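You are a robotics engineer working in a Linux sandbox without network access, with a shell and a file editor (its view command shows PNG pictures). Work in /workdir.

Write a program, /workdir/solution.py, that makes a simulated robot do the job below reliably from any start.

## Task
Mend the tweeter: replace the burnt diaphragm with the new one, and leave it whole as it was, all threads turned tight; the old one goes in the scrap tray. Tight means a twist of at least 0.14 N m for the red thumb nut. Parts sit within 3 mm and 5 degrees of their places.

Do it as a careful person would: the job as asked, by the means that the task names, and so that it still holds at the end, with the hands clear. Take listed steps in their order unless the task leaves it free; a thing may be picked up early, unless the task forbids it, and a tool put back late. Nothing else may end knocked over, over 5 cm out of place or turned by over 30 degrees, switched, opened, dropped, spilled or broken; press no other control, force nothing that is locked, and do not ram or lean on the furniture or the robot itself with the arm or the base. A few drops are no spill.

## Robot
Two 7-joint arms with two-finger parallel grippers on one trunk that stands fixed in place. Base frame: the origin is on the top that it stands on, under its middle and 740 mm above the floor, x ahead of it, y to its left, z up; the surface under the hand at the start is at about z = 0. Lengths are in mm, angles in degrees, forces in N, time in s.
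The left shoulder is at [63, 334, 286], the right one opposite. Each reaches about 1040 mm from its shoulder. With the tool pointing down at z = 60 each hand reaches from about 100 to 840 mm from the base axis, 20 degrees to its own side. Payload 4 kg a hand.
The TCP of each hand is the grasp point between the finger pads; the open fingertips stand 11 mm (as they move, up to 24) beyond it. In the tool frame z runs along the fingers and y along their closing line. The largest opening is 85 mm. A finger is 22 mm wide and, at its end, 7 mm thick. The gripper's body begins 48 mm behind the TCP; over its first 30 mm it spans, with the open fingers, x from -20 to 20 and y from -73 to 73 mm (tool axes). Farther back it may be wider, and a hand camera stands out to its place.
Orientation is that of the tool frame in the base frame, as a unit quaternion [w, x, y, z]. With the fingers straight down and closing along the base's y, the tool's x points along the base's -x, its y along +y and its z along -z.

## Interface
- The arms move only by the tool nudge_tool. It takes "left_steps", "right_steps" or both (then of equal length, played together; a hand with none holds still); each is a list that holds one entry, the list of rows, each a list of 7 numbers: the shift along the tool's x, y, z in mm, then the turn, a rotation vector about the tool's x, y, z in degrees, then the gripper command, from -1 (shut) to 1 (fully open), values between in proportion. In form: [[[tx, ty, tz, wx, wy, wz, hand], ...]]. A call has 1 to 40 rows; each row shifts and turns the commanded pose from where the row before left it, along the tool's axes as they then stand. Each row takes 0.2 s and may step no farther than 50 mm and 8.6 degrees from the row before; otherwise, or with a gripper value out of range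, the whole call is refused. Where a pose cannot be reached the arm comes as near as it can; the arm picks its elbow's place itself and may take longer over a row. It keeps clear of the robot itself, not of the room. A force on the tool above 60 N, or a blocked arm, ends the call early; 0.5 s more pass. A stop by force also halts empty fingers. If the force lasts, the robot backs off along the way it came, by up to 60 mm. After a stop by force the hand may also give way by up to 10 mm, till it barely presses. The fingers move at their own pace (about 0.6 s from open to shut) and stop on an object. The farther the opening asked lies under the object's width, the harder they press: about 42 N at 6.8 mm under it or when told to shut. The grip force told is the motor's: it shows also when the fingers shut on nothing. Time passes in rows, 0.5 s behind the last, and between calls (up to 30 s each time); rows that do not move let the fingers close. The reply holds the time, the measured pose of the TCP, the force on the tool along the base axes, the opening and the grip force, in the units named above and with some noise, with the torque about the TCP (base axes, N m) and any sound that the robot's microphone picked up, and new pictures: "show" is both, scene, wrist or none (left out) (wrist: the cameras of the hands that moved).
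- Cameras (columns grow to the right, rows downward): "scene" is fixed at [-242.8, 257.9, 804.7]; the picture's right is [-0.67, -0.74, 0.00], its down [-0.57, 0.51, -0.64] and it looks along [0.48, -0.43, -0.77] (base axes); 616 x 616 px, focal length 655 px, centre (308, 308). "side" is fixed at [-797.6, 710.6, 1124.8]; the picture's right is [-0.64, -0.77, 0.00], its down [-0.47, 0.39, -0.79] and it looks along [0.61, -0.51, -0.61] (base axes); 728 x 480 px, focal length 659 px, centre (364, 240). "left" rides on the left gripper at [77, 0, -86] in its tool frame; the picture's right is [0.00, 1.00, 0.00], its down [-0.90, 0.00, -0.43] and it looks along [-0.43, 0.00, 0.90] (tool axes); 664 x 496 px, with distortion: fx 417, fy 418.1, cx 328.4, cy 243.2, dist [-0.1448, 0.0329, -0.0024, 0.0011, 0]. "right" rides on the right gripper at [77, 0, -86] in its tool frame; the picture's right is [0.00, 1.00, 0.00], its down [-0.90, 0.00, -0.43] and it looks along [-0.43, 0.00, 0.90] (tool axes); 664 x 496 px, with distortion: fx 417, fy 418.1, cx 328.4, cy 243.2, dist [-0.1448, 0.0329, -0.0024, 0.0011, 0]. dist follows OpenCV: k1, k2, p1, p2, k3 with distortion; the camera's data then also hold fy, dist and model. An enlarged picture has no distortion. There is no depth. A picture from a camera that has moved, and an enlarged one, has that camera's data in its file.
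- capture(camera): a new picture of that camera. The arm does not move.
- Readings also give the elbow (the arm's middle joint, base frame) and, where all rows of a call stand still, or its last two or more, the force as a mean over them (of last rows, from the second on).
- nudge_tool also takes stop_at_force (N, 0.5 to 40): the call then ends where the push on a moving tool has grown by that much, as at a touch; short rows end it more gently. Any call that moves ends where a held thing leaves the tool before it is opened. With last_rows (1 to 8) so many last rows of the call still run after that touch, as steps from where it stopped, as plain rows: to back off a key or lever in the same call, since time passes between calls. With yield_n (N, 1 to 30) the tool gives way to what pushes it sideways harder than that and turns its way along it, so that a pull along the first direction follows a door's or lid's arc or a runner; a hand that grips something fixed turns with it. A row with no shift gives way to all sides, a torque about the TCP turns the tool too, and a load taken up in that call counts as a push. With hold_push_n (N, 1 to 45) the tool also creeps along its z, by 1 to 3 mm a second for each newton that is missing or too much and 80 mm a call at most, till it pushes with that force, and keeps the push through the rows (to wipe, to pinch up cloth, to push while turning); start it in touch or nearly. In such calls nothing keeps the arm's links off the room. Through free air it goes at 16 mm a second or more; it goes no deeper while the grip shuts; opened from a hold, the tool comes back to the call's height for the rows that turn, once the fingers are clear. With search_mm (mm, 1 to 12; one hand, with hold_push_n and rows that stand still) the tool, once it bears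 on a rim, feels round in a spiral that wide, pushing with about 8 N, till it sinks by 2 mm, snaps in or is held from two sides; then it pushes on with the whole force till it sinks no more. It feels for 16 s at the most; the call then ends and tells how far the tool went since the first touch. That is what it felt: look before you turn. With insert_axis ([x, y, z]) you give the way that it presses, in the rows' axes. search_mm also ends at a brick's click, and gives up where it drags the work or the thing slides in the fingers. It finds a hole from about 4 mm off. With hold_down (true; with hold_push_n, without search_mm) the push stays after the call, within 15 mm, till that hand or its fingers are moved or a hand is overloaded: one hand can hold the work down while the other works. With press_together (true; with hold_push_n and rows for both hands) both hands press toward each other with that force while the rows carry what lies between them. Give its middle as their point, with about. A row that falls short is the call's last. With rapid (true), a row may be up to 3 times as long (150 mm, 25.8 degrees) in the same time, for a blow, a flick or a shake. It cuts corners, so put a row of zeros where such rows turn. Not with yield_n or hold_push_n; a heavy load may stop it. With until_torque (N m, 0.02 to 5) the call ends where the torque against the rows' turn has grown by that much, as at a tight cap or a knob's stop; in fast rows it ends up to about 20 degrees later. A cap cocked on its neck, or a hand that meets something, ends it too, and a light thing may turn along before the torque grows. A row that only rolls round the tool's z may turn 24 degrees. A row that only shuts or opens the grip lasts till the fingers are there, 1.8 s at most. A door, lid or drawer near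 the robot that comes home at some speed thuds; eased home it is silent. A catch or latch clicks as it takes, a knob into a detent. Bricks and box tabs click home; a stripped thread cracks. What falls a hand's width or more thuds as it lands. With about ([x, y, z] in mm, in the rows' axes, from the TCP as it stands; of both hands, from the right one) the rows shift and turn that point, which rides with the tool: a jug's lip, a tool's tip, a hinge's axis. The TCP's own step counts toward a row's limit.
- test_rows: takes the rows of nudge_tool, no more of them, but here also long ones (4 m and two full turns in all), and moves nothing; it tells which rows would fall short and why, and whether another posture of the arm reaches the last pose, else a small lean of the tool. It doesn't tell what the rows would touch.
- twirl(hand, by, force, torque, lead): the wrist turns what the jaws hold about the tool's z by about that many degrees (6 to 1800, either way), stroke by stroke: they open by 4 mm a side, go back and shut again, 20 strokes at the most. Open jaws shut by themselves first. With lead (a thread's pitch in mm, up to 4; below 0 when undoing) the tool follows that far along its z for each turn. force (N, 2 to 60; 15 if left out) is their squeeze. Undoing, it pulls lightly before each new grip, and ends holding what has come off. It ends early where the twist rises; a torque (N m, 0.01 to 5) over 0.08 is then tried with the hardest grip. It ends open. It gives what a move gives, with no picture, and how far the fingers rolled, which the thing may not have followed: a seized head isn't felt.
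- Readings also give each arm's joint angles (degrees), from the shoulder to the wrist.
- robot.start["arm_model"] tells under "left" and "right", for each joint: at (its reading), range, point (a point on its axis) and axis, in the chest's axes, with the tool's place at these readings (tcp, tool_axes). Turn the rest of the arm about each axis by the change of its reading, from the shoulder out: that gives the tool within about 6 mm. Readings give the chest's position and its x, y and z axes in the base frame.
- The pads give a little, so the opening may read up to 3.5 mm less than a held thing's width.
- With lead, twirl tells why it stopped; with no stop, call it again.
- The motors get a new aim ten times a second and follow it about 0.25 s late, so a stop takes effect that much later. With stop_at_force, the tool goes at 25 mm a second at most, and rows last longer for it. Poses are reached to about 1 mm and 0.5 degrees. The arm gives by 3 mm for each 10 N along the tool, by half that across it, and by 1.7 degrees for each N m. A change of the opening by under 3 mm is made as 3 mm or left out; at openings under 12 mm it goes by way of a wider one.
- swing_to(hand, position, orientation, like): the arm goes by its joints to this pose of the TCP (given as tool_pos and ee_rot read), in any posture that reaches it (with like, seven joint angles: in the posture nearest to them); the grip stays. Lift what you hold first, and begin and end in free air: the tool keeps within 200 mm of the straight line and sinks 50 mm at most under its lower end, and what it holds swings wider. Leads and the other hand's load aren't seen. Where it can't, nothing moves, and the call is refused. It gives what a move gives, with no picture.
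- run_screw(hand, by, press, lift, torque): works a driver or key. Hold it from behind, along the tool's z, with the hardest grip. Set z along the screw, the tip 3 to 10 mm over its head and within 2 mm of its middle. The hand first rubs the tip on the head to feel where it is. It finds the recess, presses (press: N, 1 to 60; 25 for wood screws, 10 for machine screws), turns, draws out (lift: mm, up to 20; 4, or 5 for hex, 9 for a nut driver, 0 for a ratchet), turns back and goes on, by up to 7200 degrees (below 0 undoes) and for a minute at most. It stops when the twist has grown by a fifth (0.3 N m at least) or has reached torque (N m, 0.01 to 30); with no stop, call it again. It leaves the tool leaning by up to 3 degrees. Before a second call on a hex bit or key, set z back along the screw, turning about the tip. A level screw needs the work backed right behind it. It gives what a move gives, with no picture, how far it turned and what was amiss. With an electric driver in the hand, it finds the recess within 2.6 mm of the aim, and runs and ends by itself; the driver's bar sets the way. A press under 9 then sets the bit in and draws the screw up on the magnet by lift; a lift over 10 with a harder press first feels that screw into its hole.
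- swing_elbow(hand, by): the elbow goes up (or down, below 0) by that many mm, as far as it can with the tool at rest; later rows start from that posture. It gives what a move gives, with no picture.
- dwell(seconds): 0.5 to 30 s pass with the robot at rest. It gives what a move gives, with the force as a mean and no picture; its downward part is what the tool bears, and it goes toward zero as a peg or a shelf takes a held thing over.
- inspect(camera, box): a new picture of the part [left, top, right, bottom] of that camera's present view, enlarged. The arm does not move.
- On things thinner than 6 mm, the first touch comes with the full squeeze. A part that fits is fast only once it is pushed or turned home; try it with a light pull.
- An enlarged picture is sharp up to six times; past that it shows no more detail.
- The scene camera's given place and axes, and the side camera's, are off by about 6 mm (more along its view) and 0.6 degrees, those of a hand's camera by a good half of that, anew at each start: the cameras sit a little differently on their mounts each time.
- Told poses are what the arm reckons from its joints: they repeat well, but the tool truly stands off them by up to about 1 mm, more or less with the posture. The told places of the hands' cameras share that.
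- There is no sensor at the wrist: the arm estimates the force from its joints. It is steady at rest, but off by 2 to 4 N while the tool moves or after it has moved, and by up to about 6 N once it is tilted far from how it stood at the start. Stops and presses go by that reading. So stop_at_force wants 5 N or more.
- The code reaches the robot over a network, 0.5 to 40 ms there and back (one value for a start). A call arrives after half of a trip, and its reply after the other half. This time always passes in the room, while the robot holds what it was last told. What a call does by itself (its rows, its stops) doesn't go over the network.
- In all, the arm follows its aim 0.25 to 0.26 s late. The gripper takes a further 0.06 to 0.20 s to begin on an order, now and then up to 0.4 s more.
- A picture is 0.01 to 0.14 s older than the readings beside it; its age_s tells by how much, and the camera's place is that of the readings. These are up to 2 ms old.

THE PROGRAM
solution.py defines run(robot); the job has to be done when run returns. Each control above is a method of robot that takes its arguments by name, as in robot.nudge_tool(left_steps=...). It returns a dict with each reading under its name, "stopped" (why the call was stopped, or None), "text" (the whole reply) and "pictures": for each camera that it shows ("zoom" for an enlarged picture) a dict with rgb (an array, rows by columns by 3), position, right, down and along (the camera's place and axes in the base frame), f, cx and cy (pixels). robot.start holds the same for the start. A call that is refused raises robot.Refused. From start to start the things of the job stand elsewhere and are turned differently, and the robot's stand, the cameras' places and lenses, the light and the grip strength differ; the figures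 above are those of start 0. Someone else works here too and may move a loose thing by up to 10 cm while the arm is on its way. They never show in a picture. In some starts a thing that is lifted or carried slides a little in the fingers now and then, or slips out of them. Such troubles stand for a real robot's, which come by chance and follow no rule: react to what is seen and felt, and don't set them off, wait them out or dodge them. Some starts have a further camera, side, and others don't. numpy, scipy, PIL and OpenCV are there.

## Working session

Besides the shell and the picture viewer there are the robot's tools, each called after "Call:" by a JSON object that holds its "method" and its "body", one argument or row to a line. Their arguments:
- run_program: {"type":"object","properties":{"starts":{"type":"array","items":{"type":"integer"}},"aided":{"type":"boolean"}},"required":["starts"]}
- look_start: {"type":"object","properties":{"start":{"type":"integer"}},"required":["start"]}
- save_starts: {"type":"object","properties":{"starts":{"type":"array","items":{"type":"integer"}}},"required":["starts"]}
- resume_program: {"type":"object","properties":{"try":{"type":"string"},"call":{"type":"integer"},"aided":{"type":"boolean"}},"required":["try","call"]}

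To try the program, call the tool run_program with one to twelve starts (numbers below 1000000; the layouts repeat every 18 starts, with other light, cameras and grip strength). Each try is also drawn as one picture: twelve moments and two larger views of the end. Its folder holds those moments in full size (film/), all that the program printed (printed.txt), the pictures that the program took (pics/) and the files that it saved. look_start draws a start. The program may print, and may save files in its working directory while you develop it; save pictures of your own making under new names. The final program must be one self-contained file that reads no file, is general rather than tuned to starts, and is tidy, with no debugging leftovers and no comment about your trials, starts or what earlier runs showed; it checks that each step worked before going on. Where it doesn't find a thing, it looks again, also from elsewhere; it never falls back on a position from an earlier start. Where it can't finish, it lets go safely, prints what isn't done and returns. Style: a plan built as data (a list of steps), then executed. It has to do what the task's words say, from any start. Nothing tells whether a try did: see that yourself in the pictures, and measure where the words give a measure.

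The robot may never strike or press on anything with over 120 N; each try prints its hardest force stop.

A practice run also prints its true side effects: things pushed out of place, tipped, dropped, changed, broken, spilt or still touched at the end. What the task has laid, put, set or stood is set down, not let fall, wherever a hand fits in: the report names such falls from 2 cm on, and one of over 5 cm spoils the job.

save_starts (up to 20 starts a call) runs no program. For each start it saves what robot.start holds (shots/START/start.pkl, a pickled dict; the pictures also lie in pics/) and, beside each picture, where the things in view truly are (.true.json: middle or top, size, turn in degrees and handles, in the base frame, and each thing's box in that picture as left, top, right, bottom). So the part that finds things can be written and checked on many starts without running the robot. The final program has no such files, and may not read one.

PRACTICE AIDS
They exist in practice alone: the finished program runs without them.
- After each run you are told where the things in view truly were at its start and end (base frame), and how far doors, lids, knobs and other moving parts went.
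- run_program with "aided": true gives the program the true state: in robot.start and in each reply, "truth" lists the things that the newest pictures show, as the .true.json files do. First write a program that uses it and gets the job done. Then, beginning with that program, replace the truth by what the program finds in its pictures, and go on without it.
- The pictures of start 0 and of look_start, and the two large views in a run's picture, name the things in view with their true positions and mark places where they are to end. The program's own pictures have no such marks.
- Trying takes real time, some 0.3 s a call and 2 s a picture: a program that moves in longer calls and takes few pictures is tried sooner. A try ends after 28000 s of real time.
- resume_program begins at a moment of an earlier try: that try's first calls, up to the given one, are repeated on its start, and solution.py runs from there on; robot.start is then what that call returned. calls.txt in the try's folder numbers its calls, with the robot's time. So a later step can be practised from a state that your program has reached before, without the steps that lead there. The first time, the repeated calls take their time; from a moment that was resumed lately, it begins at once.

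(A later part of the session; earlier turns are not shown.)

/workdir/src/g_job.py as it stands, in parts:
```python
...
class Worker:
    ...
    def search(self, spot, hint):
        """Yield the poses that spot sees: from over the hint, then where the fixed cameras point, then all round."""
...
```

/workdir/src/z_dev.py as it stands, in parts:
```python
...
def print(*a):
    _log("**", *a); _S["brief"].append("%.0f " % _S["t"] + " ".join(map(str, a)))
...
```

View /workdir/w/s207.png

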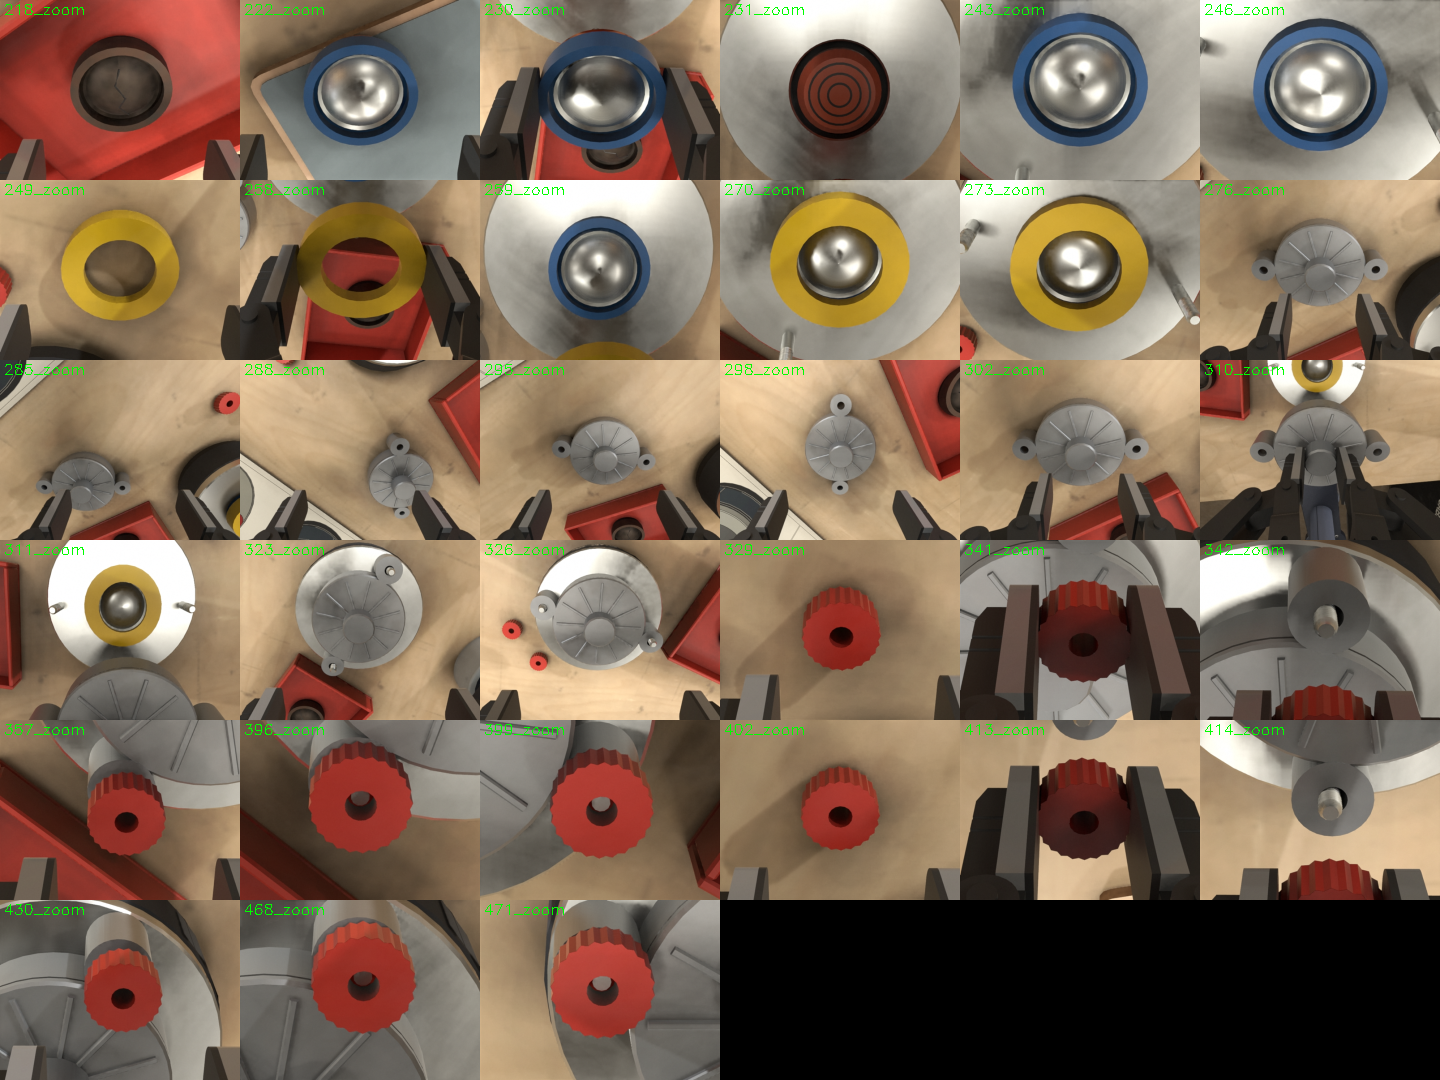

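View /workdir/w/s205.png

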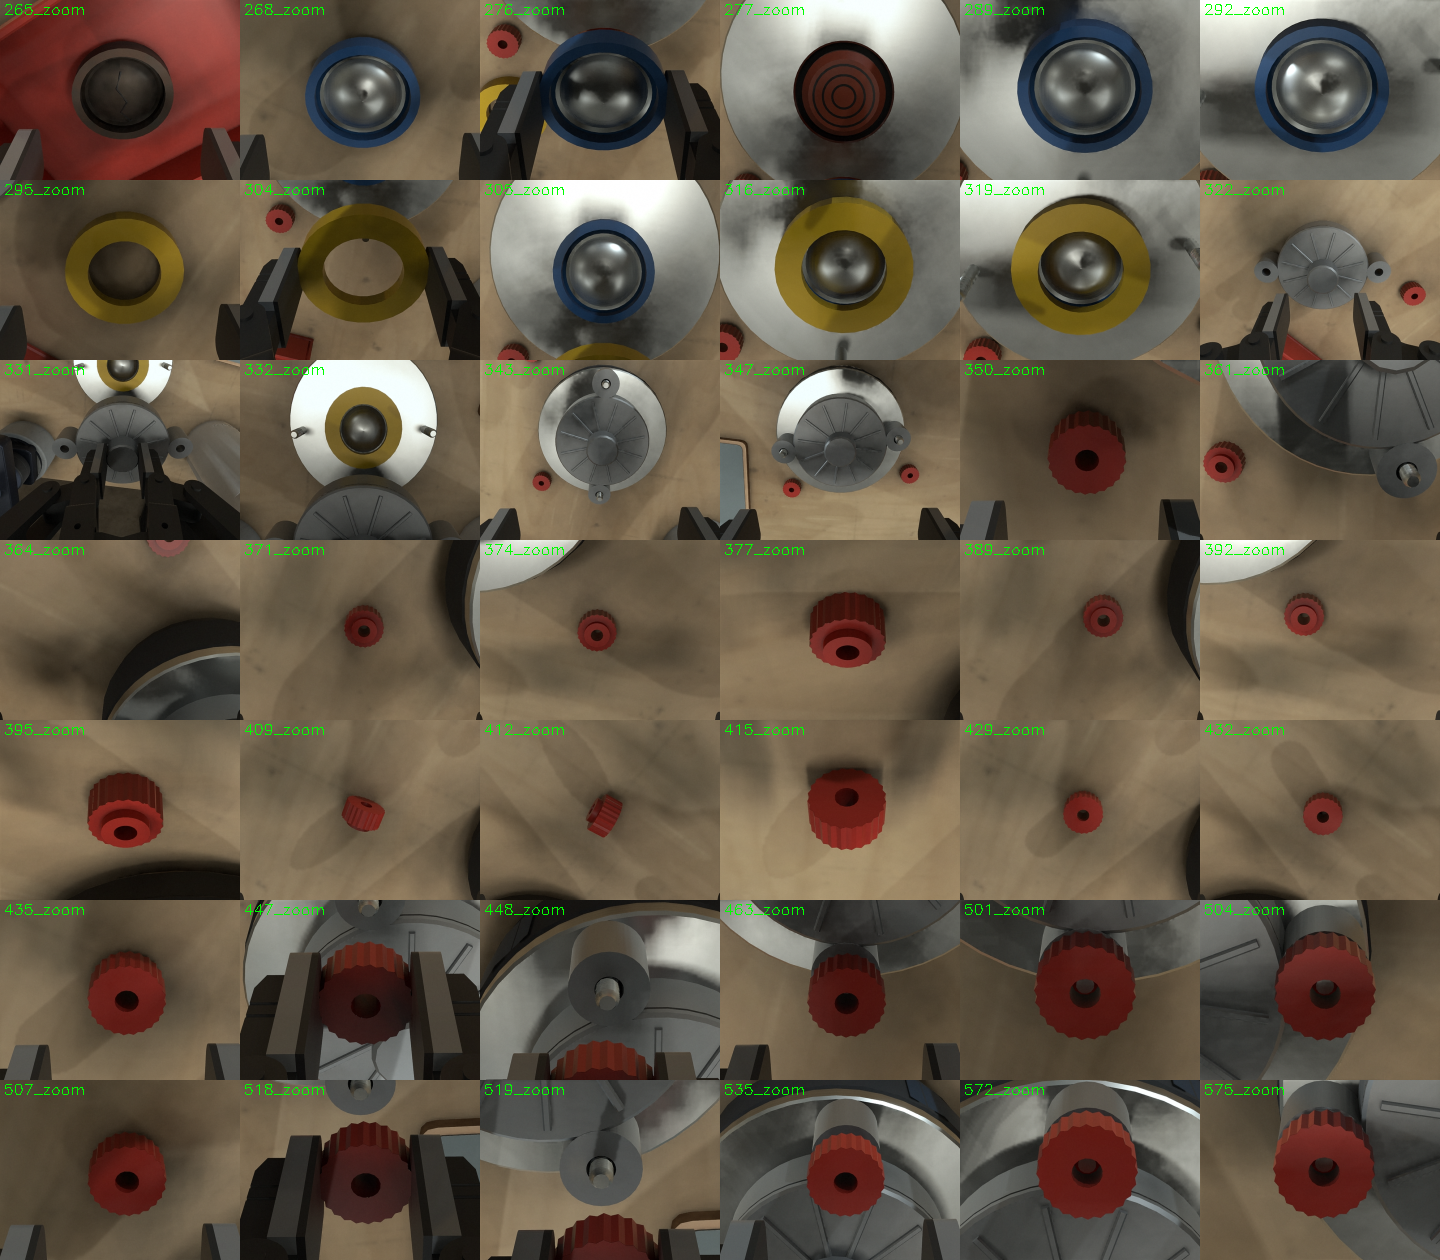

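View /workdir/w/s204.png

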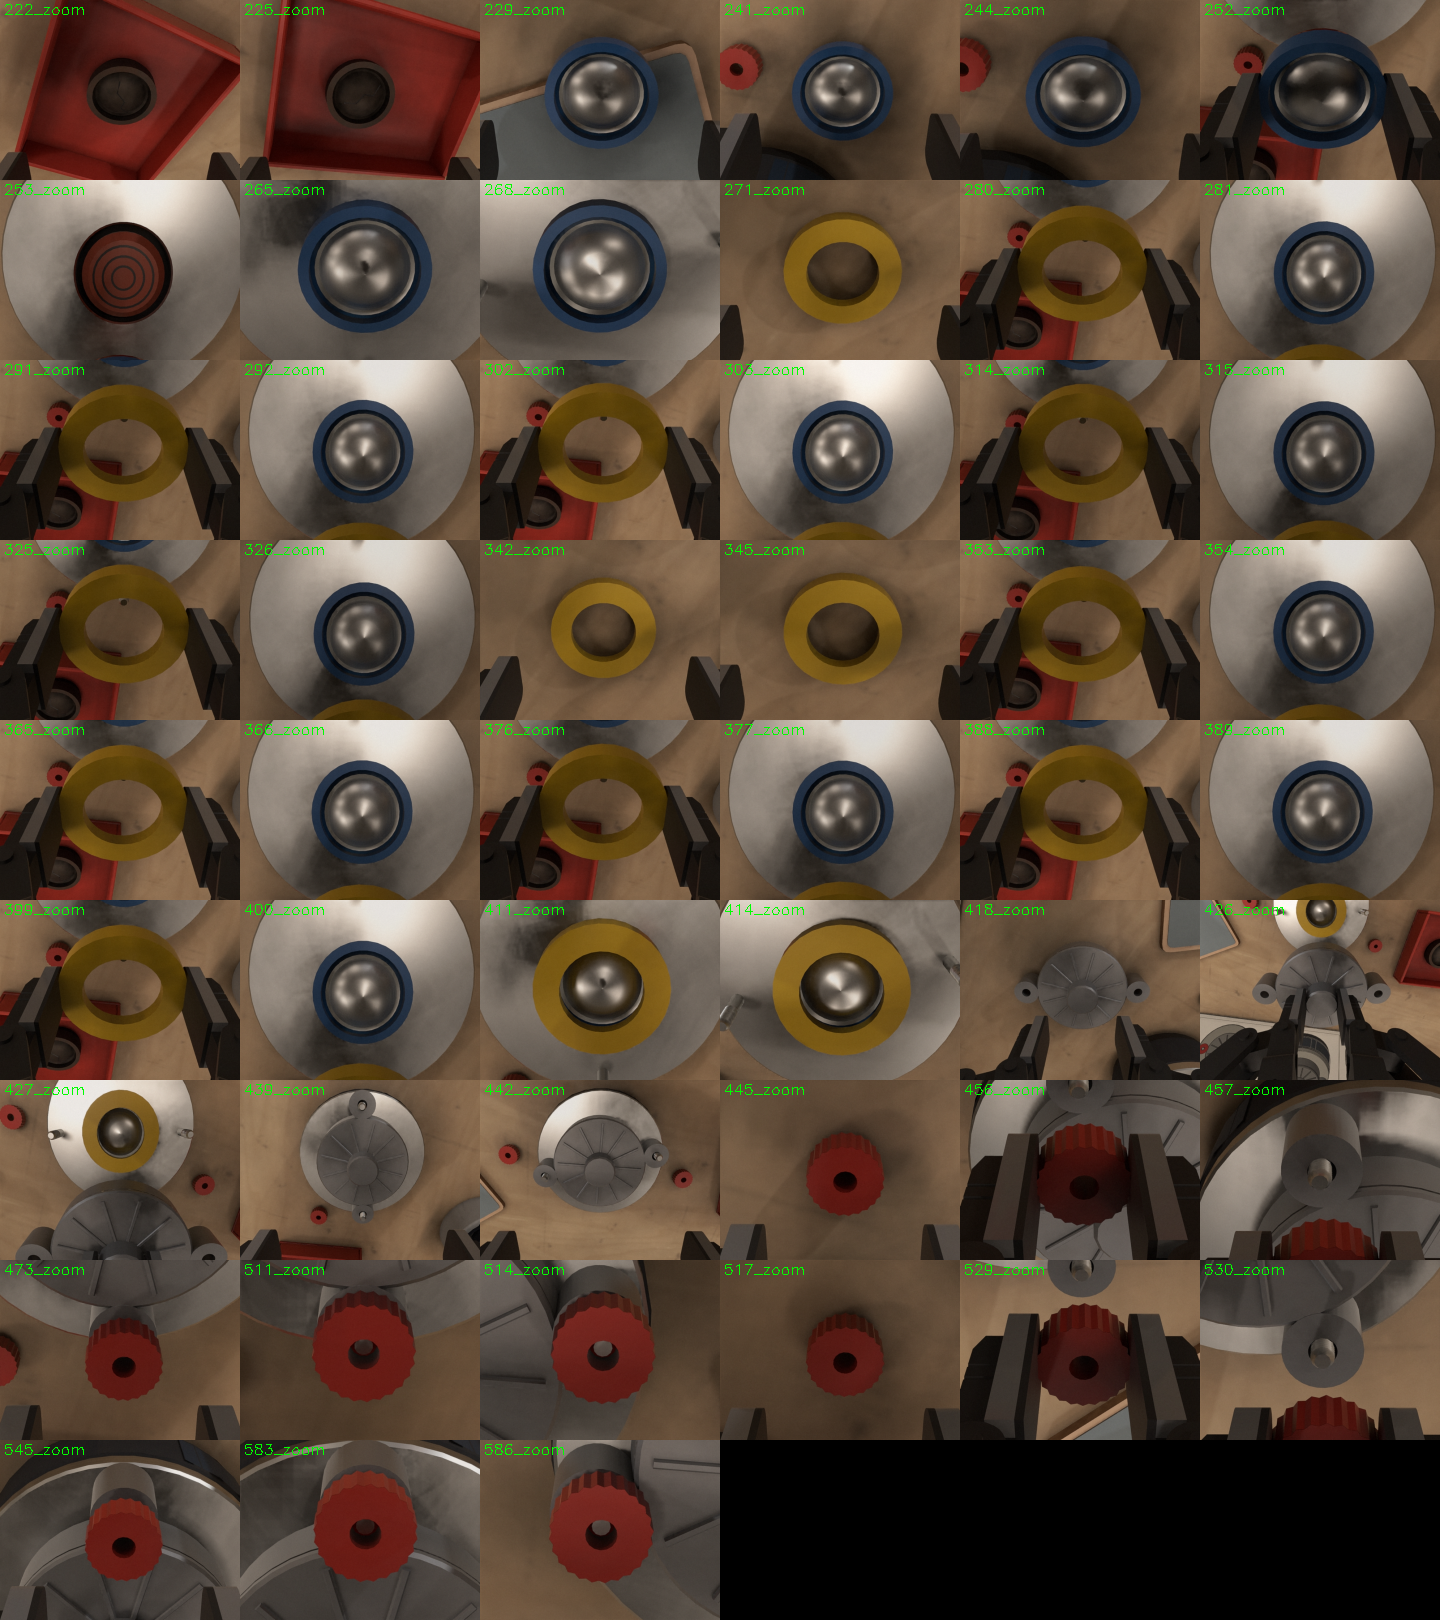

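```bash
cd /workdir; cat > w/lands.py <<'EOF'
import re,glob
for f in sorted(glob.glob('/workdir/runs/01[1-4]_start*/log.txt'),key=lambda f:(f.split('/')[3][:3],int(f.split('start')[1].split('/')[0]))):
    step=None; out={}
    for l in open(f):
        m=re.search(r'\*\* (\d+)\. (.*)',l)
        if m: step=m.group(2)
        m=re.search(r'land (-?[\d.]+|-inf)',l)
        if m: out.setdefault(step,[]).append(m.group(1))
    print(f.split('/')[3], ' | '.join(k.split()[2][:5]+': '+' '.join(v) for k,v in out.items()))
EOF
python3 w/lands.py | cut -c1-200
```

```text
011_start18 new: 0.90 | clamp: 0.77 | cover: 0.73 | first: 0.10 | secon: -0.10
011_start20 new: 0.45 | clamp: -0.03 | cover: -0.09 | first: -inf -0.09 | secon: 0.20
011_start21 new: 0.31 | clamp: 0.89 | cover: -0.09 | first: 0.49 | secon: 0.40
011_start22 new: 0.88 | clamp: 0.87 | cover: -0.10 | first: 1.30 | secon: 0.20
011_start23 new: 1.36 | clamp: 3.49 4.59 -0.14 | cover: -0.11 | first: 0.10 | secon: 1.90
011_start25 
011_start26 new: 0.51 | clamp: 0.19 | cover: 0.18 | first: 0.39 | secon: 0.20
011_start27 new: 0.00 | clamp: 5.08 0.86 | cover: -0.10 | first: 2.00 | secon: 0.30
011_start29 new: 2.36 | clamp: 5.87 5.46 4.97 5.51 4.88 0.97 | cover: 0.29 | first: -0.10 | secon: 0.30
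011_start30 new: 1.28 | clamp: 0.78 | cover: 29.29 28.99 29.19 28.79 29.49 29.31 29.07 28.57 28.16 28.46 28.79 29.72 29.51 28.91 29.00 0.11 | first: 0.69 | secon: 0.39
011_start31 new: 0.41 | clamp: 1.48 | cover: -0.21 | first: 0.41 | secon: 0.09
011_start33 new: 1.39 | clamp: 0.87 | cover: 0.01 | first: 2.19
012_start36 new: 1.05 | clamp: 5.17 5.26 0.34 | cover: 0.28 | first: 0.60 | secon: 0.50
012_start37 new: 0.16 | clamp: 0.67
012_start38 new: -0.01 | clamp: 5.87 5.12 0.40 | cover: 0.01 | first: 1.80
012_start39 new: 0.88 | clamp: 3.16 4.16 0.97
012_start40 new: 0.87
012_start41 new: -0.55 | clamp: 0.77 | cover: 0.30 | first: 2.00 | secon: 0.09
012_start43 
012_start45 new: 0.64 | clamp: 0.58
012_start46 new: -0.20 | clamp: 1.06 | cover: 0.18 | first: 0.10 | secon: 0.69
012_start47 new: 0.53 | clamp: 0.83 | cover: 0.32 | first: 1.00 0.10
012_start50 new: 0.81 | clamp: 0.97 | cover: 0.18 | first: 0.80 0.40 | secon: 0.40 0.40
012_start52 new: -0.13 | clamp: 1.17 | cover: -0.00 | first: 0.30 | secon: 0.00
013_start100 new: 0.66 | clamp: 0.76 | cover: 0.08 | first: 0.10 | secon: 2.50
013_start101 new: 1.18 | clamp: 0.98 | cover: -0.18 | first: 0.30 | secon: 0.40
013_start102 new: 1.16 | clamp: 0.96 | cover: 0.29 | first: -0.10 | secon: 0.41
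013_start103 new: 0.19 | clamp: 5.96 6.05 3.63 4.58 0.46 | cover: -0.02 | first: 0.00 | secon: 1.70
013_start104 new: 0.40 | clamp: 0.96 | cover: 0.30 | first: 0.50 | secon: 0.40
013_start105 new: 0.77 | clamp: 0.67 | cover: -0.11 | first: 0.30 | secon: 0.10
013_start106 new: 0.81 | clamp: 0.66 | cover: 0.22 | first: 0.20 | secon: 0.40
013_start107 new: 0.07 | clamp: 1.17 | cover: 0.02 | first: 0.60 | secon: -0.49
013_start108 new: 0.86 | clamp: 1.07 | cover: 0.31 | first: 0.20 | secon: 0.40
013_start109 new: 0.26 | clamp: -0.03 | cover: 0.20 | first: 0.29 | secon: 0.30
013_start110 new: 1.01 | clamp: 0.66 | cover: -0.09 | first: 0.70 | secon: 2.20
013_start111 new: 0.61 | clamp: 5.88 3.56 0.45 | cover: 0.10 | first: -0.01 | secon: 0.20
014_start112 new: 0.78 | clamp: 1.18 | cover: 0.09 | first: 0.20 | secon: 0.20
014_start113 new: -0.43 | clamp: 0.46 | cover: 0.08 | first: 0.10 | secon: 0.31
014_start114 new: 1.16 | clamp: 0.96
014_start115 new: 0.08 | clamp: 0.10
014_start116 new: 0.31 | clamp: 0.86
014_start117 new: 0.87 | clamp: 5.77 5.56 6.41 2.97 2.17 | cover: 0.39 | first: 0.50
014_start118 new: -0.03 | clamp: 0.68 | cover: 0.02 | first: 0.59 | secon: 0.40
014_start119 new: 1.71 | clamp: 0.96 | cover: 0.40 | first: 0.60 | secon: 0.30
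014_start120 new: 0.87 | clamp: 3.46 0.34 | cover: -0.13 | first: -0.10 | secon: 0.30
014_start121 new: 0.50 | clamp: 5.57 3.45 3.24 2.53 | cover: 0.09 | first: 0.90 | secon: 2.10
014_start122 new: 0.87 | clamp: -0.21 | cover: 0.20 | first: 0.50 | secon: 2.10 -0.70 0.18
014_start123 new: 0.46 | clamp: 0.96 | cover: 0.09 | first: 0.20 | secon: 0.21
```

```bash
cd /workdir; awk '{print}' runs/015_start204/calls.txt | sed -n 228,275p | tr '\n' ';'; echo; grep -c inspect runs/015_start204/calls.txt; ls runs/015_start204/pics/*zoom.png | awk -F/ '{print NR": "$4}' | sed -n 14,34p | tr '\n' ' '; echo; grep inspect runs/015_start204/calls.txt | awk '{print NR": "$1}' | sed -n 14,40p | tr '\n' ' '; ls runs/015_start204/pics/*zoom.png | wc -l; W=200 w/lg 013_start103 0 2000 all | grep -n -B12 -A3 "land 5.96\|land 3.63" | cut -c1-190
```

```text
228 404.8 s test_rows;229 408.5 s nudge_tool;230 408.6 s inspect;231 409.1 s test_rows;232 412.8 s nudge_tool;233 412.8 s inspect;234 415.1 s nudge_tool;235 416.0 s nudge_tool;236 417.7 s nudge_tool;237 418.6 s nudge_tool;238 418.9 s test_rows;239 419.2 s test_rows;240 422.0 s nudge_tool;241 422.0 s inspect;242 422.4 s inspect;243 423.4 s nudge_tool;244 425.6 s nudge_tool;245 426.5 s nudge_tool;246 427.2 s nudge_tool;247 428.0 s nudge_tool;248 429.5 s nudge_tool;249 430.4 s nudge_tool;250 430.7 s test_rows;251 432.1 s nudge_tool;252 432.1 s inspect;253 432.5 s inspect;254 433.5 s nudge_tool;255 435.6 s nudge_tool;256 436.6 s nudge_tool;257 437.4 s nudge_tool;258 438.1 s nudge_tool;259 439.6 s nudge_tool;260 440.5 s nudge_tool;261 440.8 s test_rows;262 442.2 s nudge_tool;263 442.2 s inspect;264 442.6 s inspect;265 443.6 s nudge_tool;266 445.8 s nudge_tool;267 446.7 s nudge_tool;268 447.5 s nudge_tool;269 448.2 s nudge_tool;270 449.7 s nudge_tool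;271 450.6 s nudge_tool;272 451.0 s test_rows;273 452.3 s nudge_tool;274 452.4 s inspect;275 452.7 s inspect;
66
14: 202_zoom.png 15: 205_zoom.png 16: 222_zoom.png 17: 225_zoom.png 18: 229_zoom.png 19: 241_zoom.png 20: 244_zoom.png 21: 252_zoom.png 22: 253_zoom.png 23: 265_zoom.png 24: 268_zoom.png 25: 271_zoom.png 26: 280_zoom.png 27: 281_zoom.png 28: 291_zoom.png 29: 292_zoom.png 30: 302_zoom.png 31: 303_zoom.png 32: 314_zoom.png 33: 315_zoom.png 34: 325_zoom.png 
14: 168 15: 171 16: 187 17: 190 18: 193 19: 204 20: 207 21: 215 22: 216 23: 227 24: 230 25: 233 26: 241 27: 242 28: 252 29: 253 30: 263 31: 264 32: 274 33: 275 34: 285 35: 286 36: 301 37: 304 38: 312 39: 313 40: 323 66
276- 389.5 #221 >check_grip [-0.37,0.0,21.83] yaw -0.1 tilt 0.1 at [436.85,-69.7,108.47] yaw 30.0 tilt 0.3
277- 389.5 #222 held RING match 0.93
278- 389.5 #222 grip [0.3,-1.23,21.84] yaw -0.1 tilt 0.1 lean -0.1 at [436.83,-68.29,108.47] yaw 30.0 tilt 0.3
279- 389.5 #223 refine mate [479.17,-45.97,-0.0] yaw 29.9 tilt 0.0 match 0.93
280- 389.5 #223 line_up [479.56,-47.18,82.84] az 29.9
281- 391.0 #224 nudge r 2 [477.8,-47.7,129.1] F [0.7,-1.1,2.1] g 57.9 27.6 
282- 392.9 #225 nudge r 7 [479.9,-47.2,102.5] F [0.3,-0.4,2.6] g 57.9 27.9 
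283- 393.8 #226 nudge r 2 [479.8,-47.3,97.1] F [0.4,0.3,2.1] g 57.9 28.1 
284- 394.6 #227 nudge r 1 [480.0,-46.9,94.8] F [0.4,-0.2,1.9] g 57.9 27.3 
285- 395.3 #228 nudge r 1 [479.4,-48.0,91.0] F [0.7,-0.7,1.3] g 57.9 27.5 
286- 396.7 #229 nudge r 7 [479.5,-47.8,88.8] F [0.8,-0.2,2.6] g 57.9 27.9 TOUCH 
287- 396.7 #229 lower 5.96
288: 396.7 #229 ** land 5.96
289- 397.6 #230 nudge r 2 [479.5,-47.6,97.9] F [0.6,-1.2,2.7] g 57.9 27.9 
290- 399.3 #232 nudge r 4 [436.8,-72.6,131.2] F [0.5,-1.2,2.6] g 57.9 27.8 
291- 399.3 #232 approach right [438. -71.1 130.8] twist -4 lean 0
--
308- 409.0 #243 >check_grip [0.16,-1.53,21.85] yaw -0.1 tilt 0.1 at [436.02,-70.97,109.15] yaw 30.0 tilt 0.1
309- 409.0 #244 held RING match 0.91
310- 409.0 #244 grip [0.21,-1.52,21.86] yaw -0.1 tilt 0.1 lean -0.1 at [436.07,-70.95,109.14] yaw 30.0 tilt 0.1
311- 409.0 #245 refine mate [479.24,-45.84,-0.01] yaw 29.9 tilt 0.0 match 0.93
312- 409.0 #245 line_up [479.86,-47.24,82.87] az 29.9
313- 410.4 #246 nudge r 2 [477.5,-48.2,130.7] F [0.6,-0.8,2.2] g 57.9 27.8 
314- 412.6 #247 nudge r 8 [478.6,-47.1,101.7] F [0.9,-0.6,2.2] g 57.9 27.4 
315- 413.5 #248 nudge r 2 [479.5,-48.2,97.1] F [-0.3,-0.4,2.0] g 57.9 27.9 
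316- 414.2 #249 nudge r 1 [479.1,-47.9,95.1] F [-1.2,-0.4,2.4] g 57.9 27.6 
317- 414.9 #250 nudge r 1 [478.5,-47.6,91.6] F [0.2,-0.8,2.3] g 57.9 27.7 
318- 416.6 #251 nudge r 7 [479.3,-47.1,86.5] F [-0.7,-1.2,2.1] g 57.9 28.6 TOUCH 
319- 416.6 #251 lower 3.63
320: 416.6 #251 ** land 3.63
321- 417.6 #252 nudge r 2 [479.5,-47.9,98.0] F [0.5,-1.5,1.4] g 57.9 27.9 
322- 419.2 #254 nudge r 4 [436.6,-71.5,131.1] F [0.9,-0.3,2.8] g 57.9 28.2 
323- 419.2 #254 approach right [438.3 -71.2 130.9] twist -4 lean 0
```

```bash
cd /workdir; cat > solution.py <<'EOF'
def run(robot):
    s = robot.start
    side = min(("left", "right"), key=lambda h: s[h + "_finger_gap"])
    def show(tag, r): print(tag, r["time"], r[side + "_tool_pos"], r[side + "_wrist_force"], r[side + "_finger_gap"], r.get("stopped"), [l for l in r.get("text", "").split("\n") if not l.startswith(("left_", "right_", "chest", "time"))])
    show("start", s)
    hand = 2 * 51 / 85 - 1
    r = robot.nudge_tool(**{side + "_steps": [[[0] * 6 + [hand]] * 3]}, hold_push_n=8, search_mm=2.5)
    show("search", r)
    r = robot.nudge_tool(**{side + "_steps": [[[0] * 6 + [hand]] * 2]})
    show("still", r)
    r = robot.nudge_tool(**{side + "_steps": [[[0] * 6 + [2 * 70 / 85 - 1]]]})
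    show("open", r)
    r = robot.nudge_tool(**{side + "_steps": [[[0, 0, -15, 0, 0, 0, 2 * 70 / 85 - 1]] * 3]}, show="wrist")
    show("up", r)
EOF
```

```text
(no output)
```

Call:
{"method": "resume_program", "body": {
  "try": "015_start204",
  "call": 248,
  "aided": true
}}

```text
start 204: the program ran to its end; ended at 450 s after 4 calls; force stops 0; side effects: none; picture: runs/016_start204/film.png
truly, at the start (base frame, mm): tweeter magnet middle [190.0, -61.0, 43.0], turned -71.0 degrees; new diaphragm middle [297.0, -334.0, 18.0], turned -59.0 degrees; tweeter cover middle [190.0, -61.0, 75.0], turned -71.0 degrees; red thumb nut middle [206.0, -107.0, 85.0], turned -71.0 degrees; red thumb nut middle [174.0, -14.0, 85.0], turned -71.0 degrees; scrap tray top [183.0, 170.0, 4.0], turned -78.0 degrees; tweeter leaflet middle [533.0, -18.0, 133.0], turned -80.0 degrees; spares board middle [277.0, -270.0, 4.0], turned -52.0 degrees; scrap tray middle [183.0, 170.0, 15.0], turned -78.0 degrees; teal t-shirt middle [381.0, -582.0, 48.0], its own corners (two of the hem, then the upper outer ends) [[373.0, -488.0, 7.0], [400.0, -592.0, 6.0], [252.0, -501.0, 16.0], [440.0, -513.0, 5.0]], the middle of its top edge [349.0, -692.0, 9.0], 12% lying open
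truly, at the end (base frame, mm): tweeter magnet middle [190.0, -61.0, 43.0], turned -71.0 degrees; new diaphragm middle [190.0, -60.0, 60.0], turned -59.0 degrees; clamp ring middle [191.0, -60.0, 68.0], turned -70.0 degrees; tweeter cover middle [332.0, -109.0, 19.0], turned 32.0 degrees; red thumb nut middle [214.0, 44.0, 7.0], turned 12.0 degrees; red thumb nut middle [214.0, -165.0, 7.0], turned -7.0 degrees; burnt diaphragm middle [188.0, 155.0, 14.0], turned -52.0 degrees; scrap tray top [184.0, 169.0, 4.0], turned -78.0 degrees; scrap tray middle [184.0, 169.0, 15.0], turned -78.0 degrees; spares board middle [277.0, -270.0, 4.0], turned -52.0 degrees; tweeter leaflet middle [533.0, -18.0, 133.0], turned -80.0 degrees; blue shorts middle [103.0, -593.0, 90.0], its own corners (two of the hem, then the upper outer ends) [[123.0, -549.0, 67.0], [-26.0, -567.0, 25.0], [-7.0, -662.0, 33.0], [136.0, -669.0, 24.0]], the middle of its top edge [35.0, -605.0, 40.0], 18% lying open; beige shorts middle [101.0, -583.0, 30.0], its own corners (two of the hem, then the upper outer ends) [[109.0, -538.0, 5.0], [-22.0, -548.0, 5.0], [-20.0, -652.0, 9.0], [129.0, -677.0, 6.0]], the middle of its top edge [23.0, -604.0, 5.0], 18% lying open; teal t-shirt middle [381.0, -582.0, 48.0], its own corners (two of the hem, then the upper outer ends) [[373.0, -488.0, 7.0], [400.0, -592.0, 6.0], [252.0, -501.0, 16.0], [440.0, -513.0, 5.0]], the middle of its top edge [349.0, -692.0, 9.0], 12% lying open
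start 429.5 [190.0, -61.6, 88.8] [-1.0, 0.4, -0.7] 58.0 stopped in row 5 (left hand): the force on the tool changed by as much as was asked; the commanded pose now lies on the row's line, as far along as the tool got ["left joints allow a turn about the tool's z of: [240.0, -50.0]", "stopped in row 5 (left hand): the force on the tool changed by as much as was asked; the commanded pose now lies on the row's line, as far along as the tool got"]
search 446.6 [190.9, -59.6, 84.5] [-1.8, 2.8, 9.1] 58.0 None ["left joints allow a turn about the tool's z of: [240.0, -70.0]", 'the left tool went since the first touch: [0.8, 2.3, -3.4]']
still 447.5 [190.9, -59.6, 84.5] [-1.8, 2.7, 9.2] 58.0 None ["left joints allow a turn about the tool's z of: [240.0, -70.0]"]
open 448.9 [190.7, -59.4, 84.5] [-1.2, 1.1, -1.2] 70.0 None ["left joints allow a turn about the tool's z of: [240.0, -70.0]"]
up 450.1 [190.8, -59.0, 125.7] [-2.6, 0.4, -2.3] 70.0 None ["left joints allow a turn about the tool's z of: [240.0, -80.0]"]
```

```bash
cd /workdir; for s in 112 113 117 118 119 120 121 122 123; do echo -n "$s: "; grep -A6 ">check_seated clamp" runs/014_start$s/log.txt | tail -1 >/dev/null; awk '/>check_seated clamp/{f=1} f&&/refine RING/{r=$0} f&&/TRUE clamp/{print r; print; f=0}' runs/014_start$s/log.txt | sed 's/  */ /g' | cut -d' ' -f4- | tr '\n' ' '; echo; done; ls runs/016_start204/pics; W=200 w/lg 014_start121 0 2000 all | grep -B7 "land [2-6]\." | grep -v "^--" | cut -c1-120 | head -40
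```

```text
112: refine RING [212.45, -111.93, 61.24] yaw 144.7 tilt 0.0 match 0.98 TRUE clamp ring [213.0, -112.0, 68.0] -35.0 0 [62.0, 73.0] 
113: refine RING [457.62, -65.95, 60.67] yaw 107.7 tilt 0.2 match 0.98 TRUE clamp ring [457.0, -64.0, 67.0] -64.0 0 [61.0, 73.0] 
117: refine RING [194.06, -15.19, 61.39] yaw 83.1 tilt 0.6 match 0.98 TRUE clamp ring [195.0, -15.0, 68.0] -129.0 0 [62.0, 73.0] 
118: refine RING [212.76, -108.62, 60.93] yaw 112.8 tilt 0.3 match 0.98 TRUE clamp ring [214.0, -110.0, 67.0] -112.0 0 [61.0, 72.0] 
119: refine RING [427.82, -96.6, 61.43] yaw 121.9 tilt 0.2 match 0.93 TRUE clamp ring [428.0, -96.0, 68.0] -58.0 0 [62.0, 73.0] 
120: refine RING [235.99, -159.16, 60.22] yaw 76.2 tilt 0.5 match 1.00 TRUE clamp ring [234.0, -159.0, 67.0] -99.0 1 [61.0, 73.0] 
121: refine RING [479.08, -46.28, 61.92] yaw 30.8 tilt 0.5 match 0.97 TRUE clamp ring [480.0, -47.0, 68.0] 23.0 0 [62.0, 73.0] 
122: refine RING [177.62, -25.0, 62.24] yaw 82.6 tilt 1.7 match 0.89 TRUE clamp ring [177.0, -24.0, 67.0] -92.0 1 [61.0, 73.0] 
123: refine RING [420.19, -39.69, 61.77] yaw 36.9 tilt 0.4 match 1.00 TRUE clamp ring [419.0, -40.0, 68.0] 97.0 0 [62.0, 73.0] 
293_left.json
293_left.png
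 415.4 #239 nudge r 2 [481.8,-46.3,129.3] F [-2.1,0.1,-0.1] g 57.6 21.9 
 417.4 #240 nudge r 7 [479.1,-45.5,101.5] F [-1.1,0.0,0.3] g 57.6 21.8 
 418.3 #241 nudge r 2 [479.6,-47.5,97.8] F [-1.4,0.9,1.0] g 57.6 22.1 
 419.0 #242 nudge r 1 [479.5,-46.2,92.8] F [-1.4,0.7,1.5] g 57.6 22.0 
 419.7 #243 nudge r 1 [479.5,-46.2,92.4] F [-1.0,0.6,1.7] g 57.6 21.6 
 421.0 #244 nudge r 7 [479.2,-45.5,88.1] F [-0.3,0.4,1.1] g 57.6 22.3 TOUCH 
 421.0 #244 lower 5.57
 421.0 #244 ** land 5.57
 424.9 #250 nudge r 2 [483.1,-45.5,130.5] F [-1.0,-1.1,-0.1] g 57.6 21.6 
 427.0 #251 nudge r 8 [480.5,-45.9,101.9] F [0.1,-0.1,0.8] g 57.6 21.4 
 427.9 #252 nudge r 2 [480.3,-45.7,96.7] F [-1.9,0.4,0.6] g 57.6 21.9 
 428.6 #253 nudge r 1 [480.0,-46.6,94.1] F [-1.5,0.1,-0.2] g 57.6 22.3 
 429.3 #254 nudge r 1 [480.7,-45.8,91.9] F [-1.2,-0.5,1.1] g 57.6 22.2 
 431.0 #255 nudge r 7 [481.6,-45.7,86.0] F [-1.5,0.0,2.8] g 57.6 21.8 TOUCH 
 431.0 #255 lower 3.45
 431.0 #255 ** land 3.45
 434.8 #261 nudge r 2 [480.3,-46.9,130.6] F [-2.2,-0.4,-0.8] g 57.6 22.0 
 436.9 #262 nudge r 8 [476.2,-47.8,100.8] F [-0.8,-0.6,1.4] g 57.6 21.5 
 437.6 #263 nudge r 1 [476.9,-47.6,97.1] F [-1.3,0.4,0.7] g 57.6 21.7 
 438.3 #264 nudge r 1 [476.7,-47.8,93.4] F [-0.7,0.5,0.4] g 57.6 22.0 
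 439.0 #265 nudge r 1 [476.7,-47.8,91.4] F [-0.1,0.3,1.0] g 57.6 21.7 
 440.8 #266 nudge r 7 [476.4,-48.2,85.6] F [-0.9,0.7,0.5] g 57.6 22.0 TOUCH 
 440.8 #266 lower 3.24
 440.8 #266 ** land 3.24
 444.7 #272 nudge r 2 [483.0,-46.4,130.5] F [-1.2,0.3,-0.6] g 57.6 21.5 
 446.8 #273 nudge r 8 [480.4,-47.3,101.5] F [-0.5,-0.9,1.2] g 57.6 22.1 
 447.7 #274 nudge r 2 [479.8,-47.5,97.9] F [-0.2,-1.0,1.0] g 57.6 22.2 
 448.4 #275 nudge r 1 [479.8,-47.5,93.6] F [-0.5,-0.3,1.5] g 57.6 22.0 
 449.1 #276 nudge r 1 [480.0,-47.3,91.6] F [-0.8,-0.5,1.5] g 57.6 21.8 
 451.0 #277 nudge r 7 [480.7,-46.8,85.3] F [-0.8,0.0,1.7] g 57.6 21.7 TOUCH 
 451.0 #277 lower 2.53
 451.0 #277 land 2.53
 740.2 #431 nudge r 1 [439.2,-71.4,140.7] F [-0.7,0.1,-1.3] g 21.6 23.1 
 741.5 #432 nudge r 4 [438.5,-71.5,125.3] F [-0.9,-0.8,0.9] g 21.6 22.7 
 742.4 #433 nudge r 2 [439.5,-72.2,121.5] F [-0.9,-0.4,0.6] g 21.6 22.7 
 743.1 #434 nudge r 1 [438.7,-70.5,118.8] F [-0.5,-0.8,0.5] g 21.6 22.8 
 743.8 #435 nudge r 1 [439.4,-72.2,115.8] F [-0.9,0.5,0.1] g 21.6 22.9 
 745.1 #436 nudge r 5 [440.0,-71.6,113.9] F [-0.3,0.6,0.3] g 21.6 23.9 TOUCH 
 745.1 #436 lower 2.10
 745.1 #436 land 2.10
```

```bash
cd /workdir; for r in 013_start103 013_start111 014_start117 014_start121 014_start120; do l=$(grep -m1 "\*\*     land" runs/$r/log.txt); n=$(echo $l | sed 's/.*#\([0-9]*\).*/\1/'); echo $r $l "|" $(sed -n ${n}p runs/$r/calls.txt); done
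cat > solution.py <<'EOF'
def run(robot):
    s = robot.start
    side = min(("left", "right"), key=lambda h: s[h + "_finger_gap"])
    def show(tag, r): print(tag, r["time"], r[side + "_tool_pos"], r[side + "_wrist_force"], r[side + "_finger_gap"], [l[:120] for l in r.get("text", "").split("\n") if not l.startswith(("left_", "right_", "chest", "time", "stopped in")) and "allow" not in l])
    show("start", s)
    hand = 2 * 51 / 85 - 1
    r = robot.nudge_tool(**{side + "_steps": [[[0] * 6 + [hand]]]}, hold_push_n=8, search_mm=3)
    show("search", r)
    r = robot.nudge_tool(**{side + "_steps": [[[0] * 6 + [2 * 70 / 85 - 1]]]})
    show("open", r)
    r = robot.nudge_tool(**{side + "_steps": [[[0, 0, -15, 0, 0, 0, 2 * 70 / 85 - 1]] * 3]}, show="wrist")
    show("up", r)
EOF
```

```text
013_start103 396.7 #229 __pycache__ bak pics runs shots solution.py src start0 w land 5.96 | 229 396.7 s nudge_tool
013_start111 390.2 #229 __pycache__ bak pics runs shots solution.py src start0 w land 5.88 | 229 390.2 s nudge_tool
014_start117 548.7 #305 __pycache__ bak pics runs shots solution.py src start0 w land 5.77 | 305 548.7 s nudge_tool
014_start121 421.0 #244 __pycache__ bak pics runs shots solution.py src start0 w land 5.57 | 244 421.0 s nudge_tool
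014_start120 444.2 #253 __pycache__ bak pics runs shots solution.py src start0 w land 3.46 | 253 444.2 s nudge_tool
```

Call:
{"method": "resume_program", "body": {
  "try": "013_start103",
  "call": 229
}}

```text
start 103: the program ran to its end; ended at 406 s after 3 calls; force stops 0; side effects: none; picture: runs/017_start103/film.png
truly, at the start (base frame, mm): tweeter magnet middle [479.0, -47.0, 43.0], turned 31.0 degrees; new diaphragm middle [716.0, -148.0, 18.0], turned 58.0 degrees; tweeter cover middle [479.0, -47.0, 75.0], turned 31.0 degrees; red thumb nut middle [521.0, -22.0, 85.0], turned 31.0 degrees; red thumb nut middle [437.0, -72.0, 85.0], turned 31.0 degrees; scrap tray top [188.0, -107.0, 4.0], turned 3.0 degrees; tweeter leaflet middle [411.0, 202.0, 133.0], turned 16.0 degrees; spares board middle [670.0, -95.0, 4.0], turned 0.0 degrees; scrap tray middle [188.0, -107.0, 15.0], turned 3.0 degrees
truly, at the end (base frame, mm): tweeter magnet middle [479.0, -47.0, 43.0], turned 30.0 degrees; new diaphragm middle [480.0, -47.0, 60.0], turned 74.0 degrees; clamp ring middle [479.0, -46.0, 68.0], turned 31.0 degrees; tweeter cover middle [507.0, -189.0, 19.0], turned -72.0 degrees; red thumb nut middle [375.0, -61.0, 7.0], turned 115.0 degrees; red thumb nut middle [417.0, -135.0, 7.0], turned 104.0 degrees; burnt diaphragm middle [187.0, -108.0, 14.0], turned 60.0 degrees; scrap tray top [188.0, -107.0, 4.0], turned 3.0 degrees; spares board middle [670.0, -95.0, 4.0], turned 0.0 degrees; tweeter leaflet middle [411.0, 202.0, 133.0], turned 16.0 degrees; cable reeler supply drum middle [220.0, 630.0, 290.0], turned to 0.0 degrees (shut 0.0, open 360.0); scrap tray middle [188.0, -107.0, 15.0], turned 3.0 degrees
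truly, parts that move: cable reeler supply drum turns from 0 (shut) to 360 (open) degrees: 0 at the start, 0 to 0 on the way, 0 at the end
start 396.7 [479.6, -47.5, 88.7] [0.8, -0.2, 2.6] 57.9 []
search 403.9 [481.0, -46.1, 84.1] [0.5, -2.4, 2.6] 57.9 ['the right tool went since the first touch: [1.1, 1.2, -4.6]']
open 404.9 [481.0, -46.1, 84.0] [0.7, -2.3, 1.9] 69.9 []
up 406.0 [482.4, -46.1, 129.0] [0.2, -0.9, 2.3] 69.9 []
```

Call:
{"method": "resume_program", "body": {
  "try": "014_start121",
  "call": 244
}}

```text
start 121: the program ran to its end; ended at 428 s after 3 calls; force stops 0; side effects: none; picture: runs/018_start121/film.png
truly, at the start (base frame, mm): tweeter magnet middle [479.0, -47.0, 43.0], turned 31.0 degrees; new diaphragm middle [716.0, -148.0, 18.0], turned 58.0 degrees; tweeter cover middle [479.0, -47.0, 75.0], turned 31.0 degrees; red thumb nut middle [521.0, -22.0, 85.0], turned 31.0 degrees; red thumb nut middle [437.0, -72.0, 85.0], turned 31.0 degrees; scrap tray top [188.0, -107.0, 4.0], turned 3.0 degrees; tweeter leaflet middle [411.0, 202.0, 133.0], turned 16.0 degrees; spares board middle [670.0, -95.0, 4.0], turned 0.0 degrees; scrap tray middle [188.0, -107.0, 15.0], turned 3.0 degrees
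truly, at the end (base frame, mm): tweeter magnet middle [479.0, -47.0, 43.0], turned 31.0 degrees; new diaphragm middle [479.0, -47.0, 60.0], turned 75.0 degrees; clamp ring middle [479.0, -47.0, 68.0], turned 24.0 degrees; tweeter cover middle [518.0, -189.0, 19.0], turned -73.0 degrees; red thumb nut middle [557.0, 29.0, 7.0], turned 110.0 degrees; red thumb nut middle [377.0, -70.0, 7.0], turned 112.0 degrees; burnt diaphragm middle [188.0, -106.0, 14.0], turned 66.0 degrees; scrap tray top [188.0, -107.0, 4.0], turned 3.0 degrees; spares board middle [670.0, -95.0, 4.0], turned 0.0 degrees; tweeter leaflet middle [411.0, 202.0, 133.0], turned 16.0 degrees; cable reeler supply drum middle [220.0, 630.0, 290.0], turned to 0.0 degrees (shut 0.0, open 360.0); scrap tray middle [188.0, -107.0, 15.0], turned 3.0 degrees; cable reeler crank middle [656.0, 630.0, 302.0], turned to 0.0 degrees (shut 0.0, open 360.0)
truly, parts that move: cable reeler supply drum turns from 0 (shut) to 360 (open) degrees: 0 at the start, 0 to 0 on the way, 0 at the end; cable reeler crank turns from 0 (shut) to 360 (open) degrees: 0 at the start, 0 to 0 on the way, 0 at the end
start 421.0 [479.1, -45.3, 88.1] [-0.3, 0.4, 1.1] 57.6 []
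search 425.6 [479.3, -47.2, 82.6] [-1.0, -0.1, 2.2] 57.6 ['the right tool went since the first touch: [0.3, -1.5, -5.6]']
open 426.7 [479.3, -47.2, 82.5] [-0.7, -0.2, 1.2] 69.9 []
up 427.8 [479.9, -47.0, 127.3] [-1.5, -0.3, -1.3] 69.9 []
```

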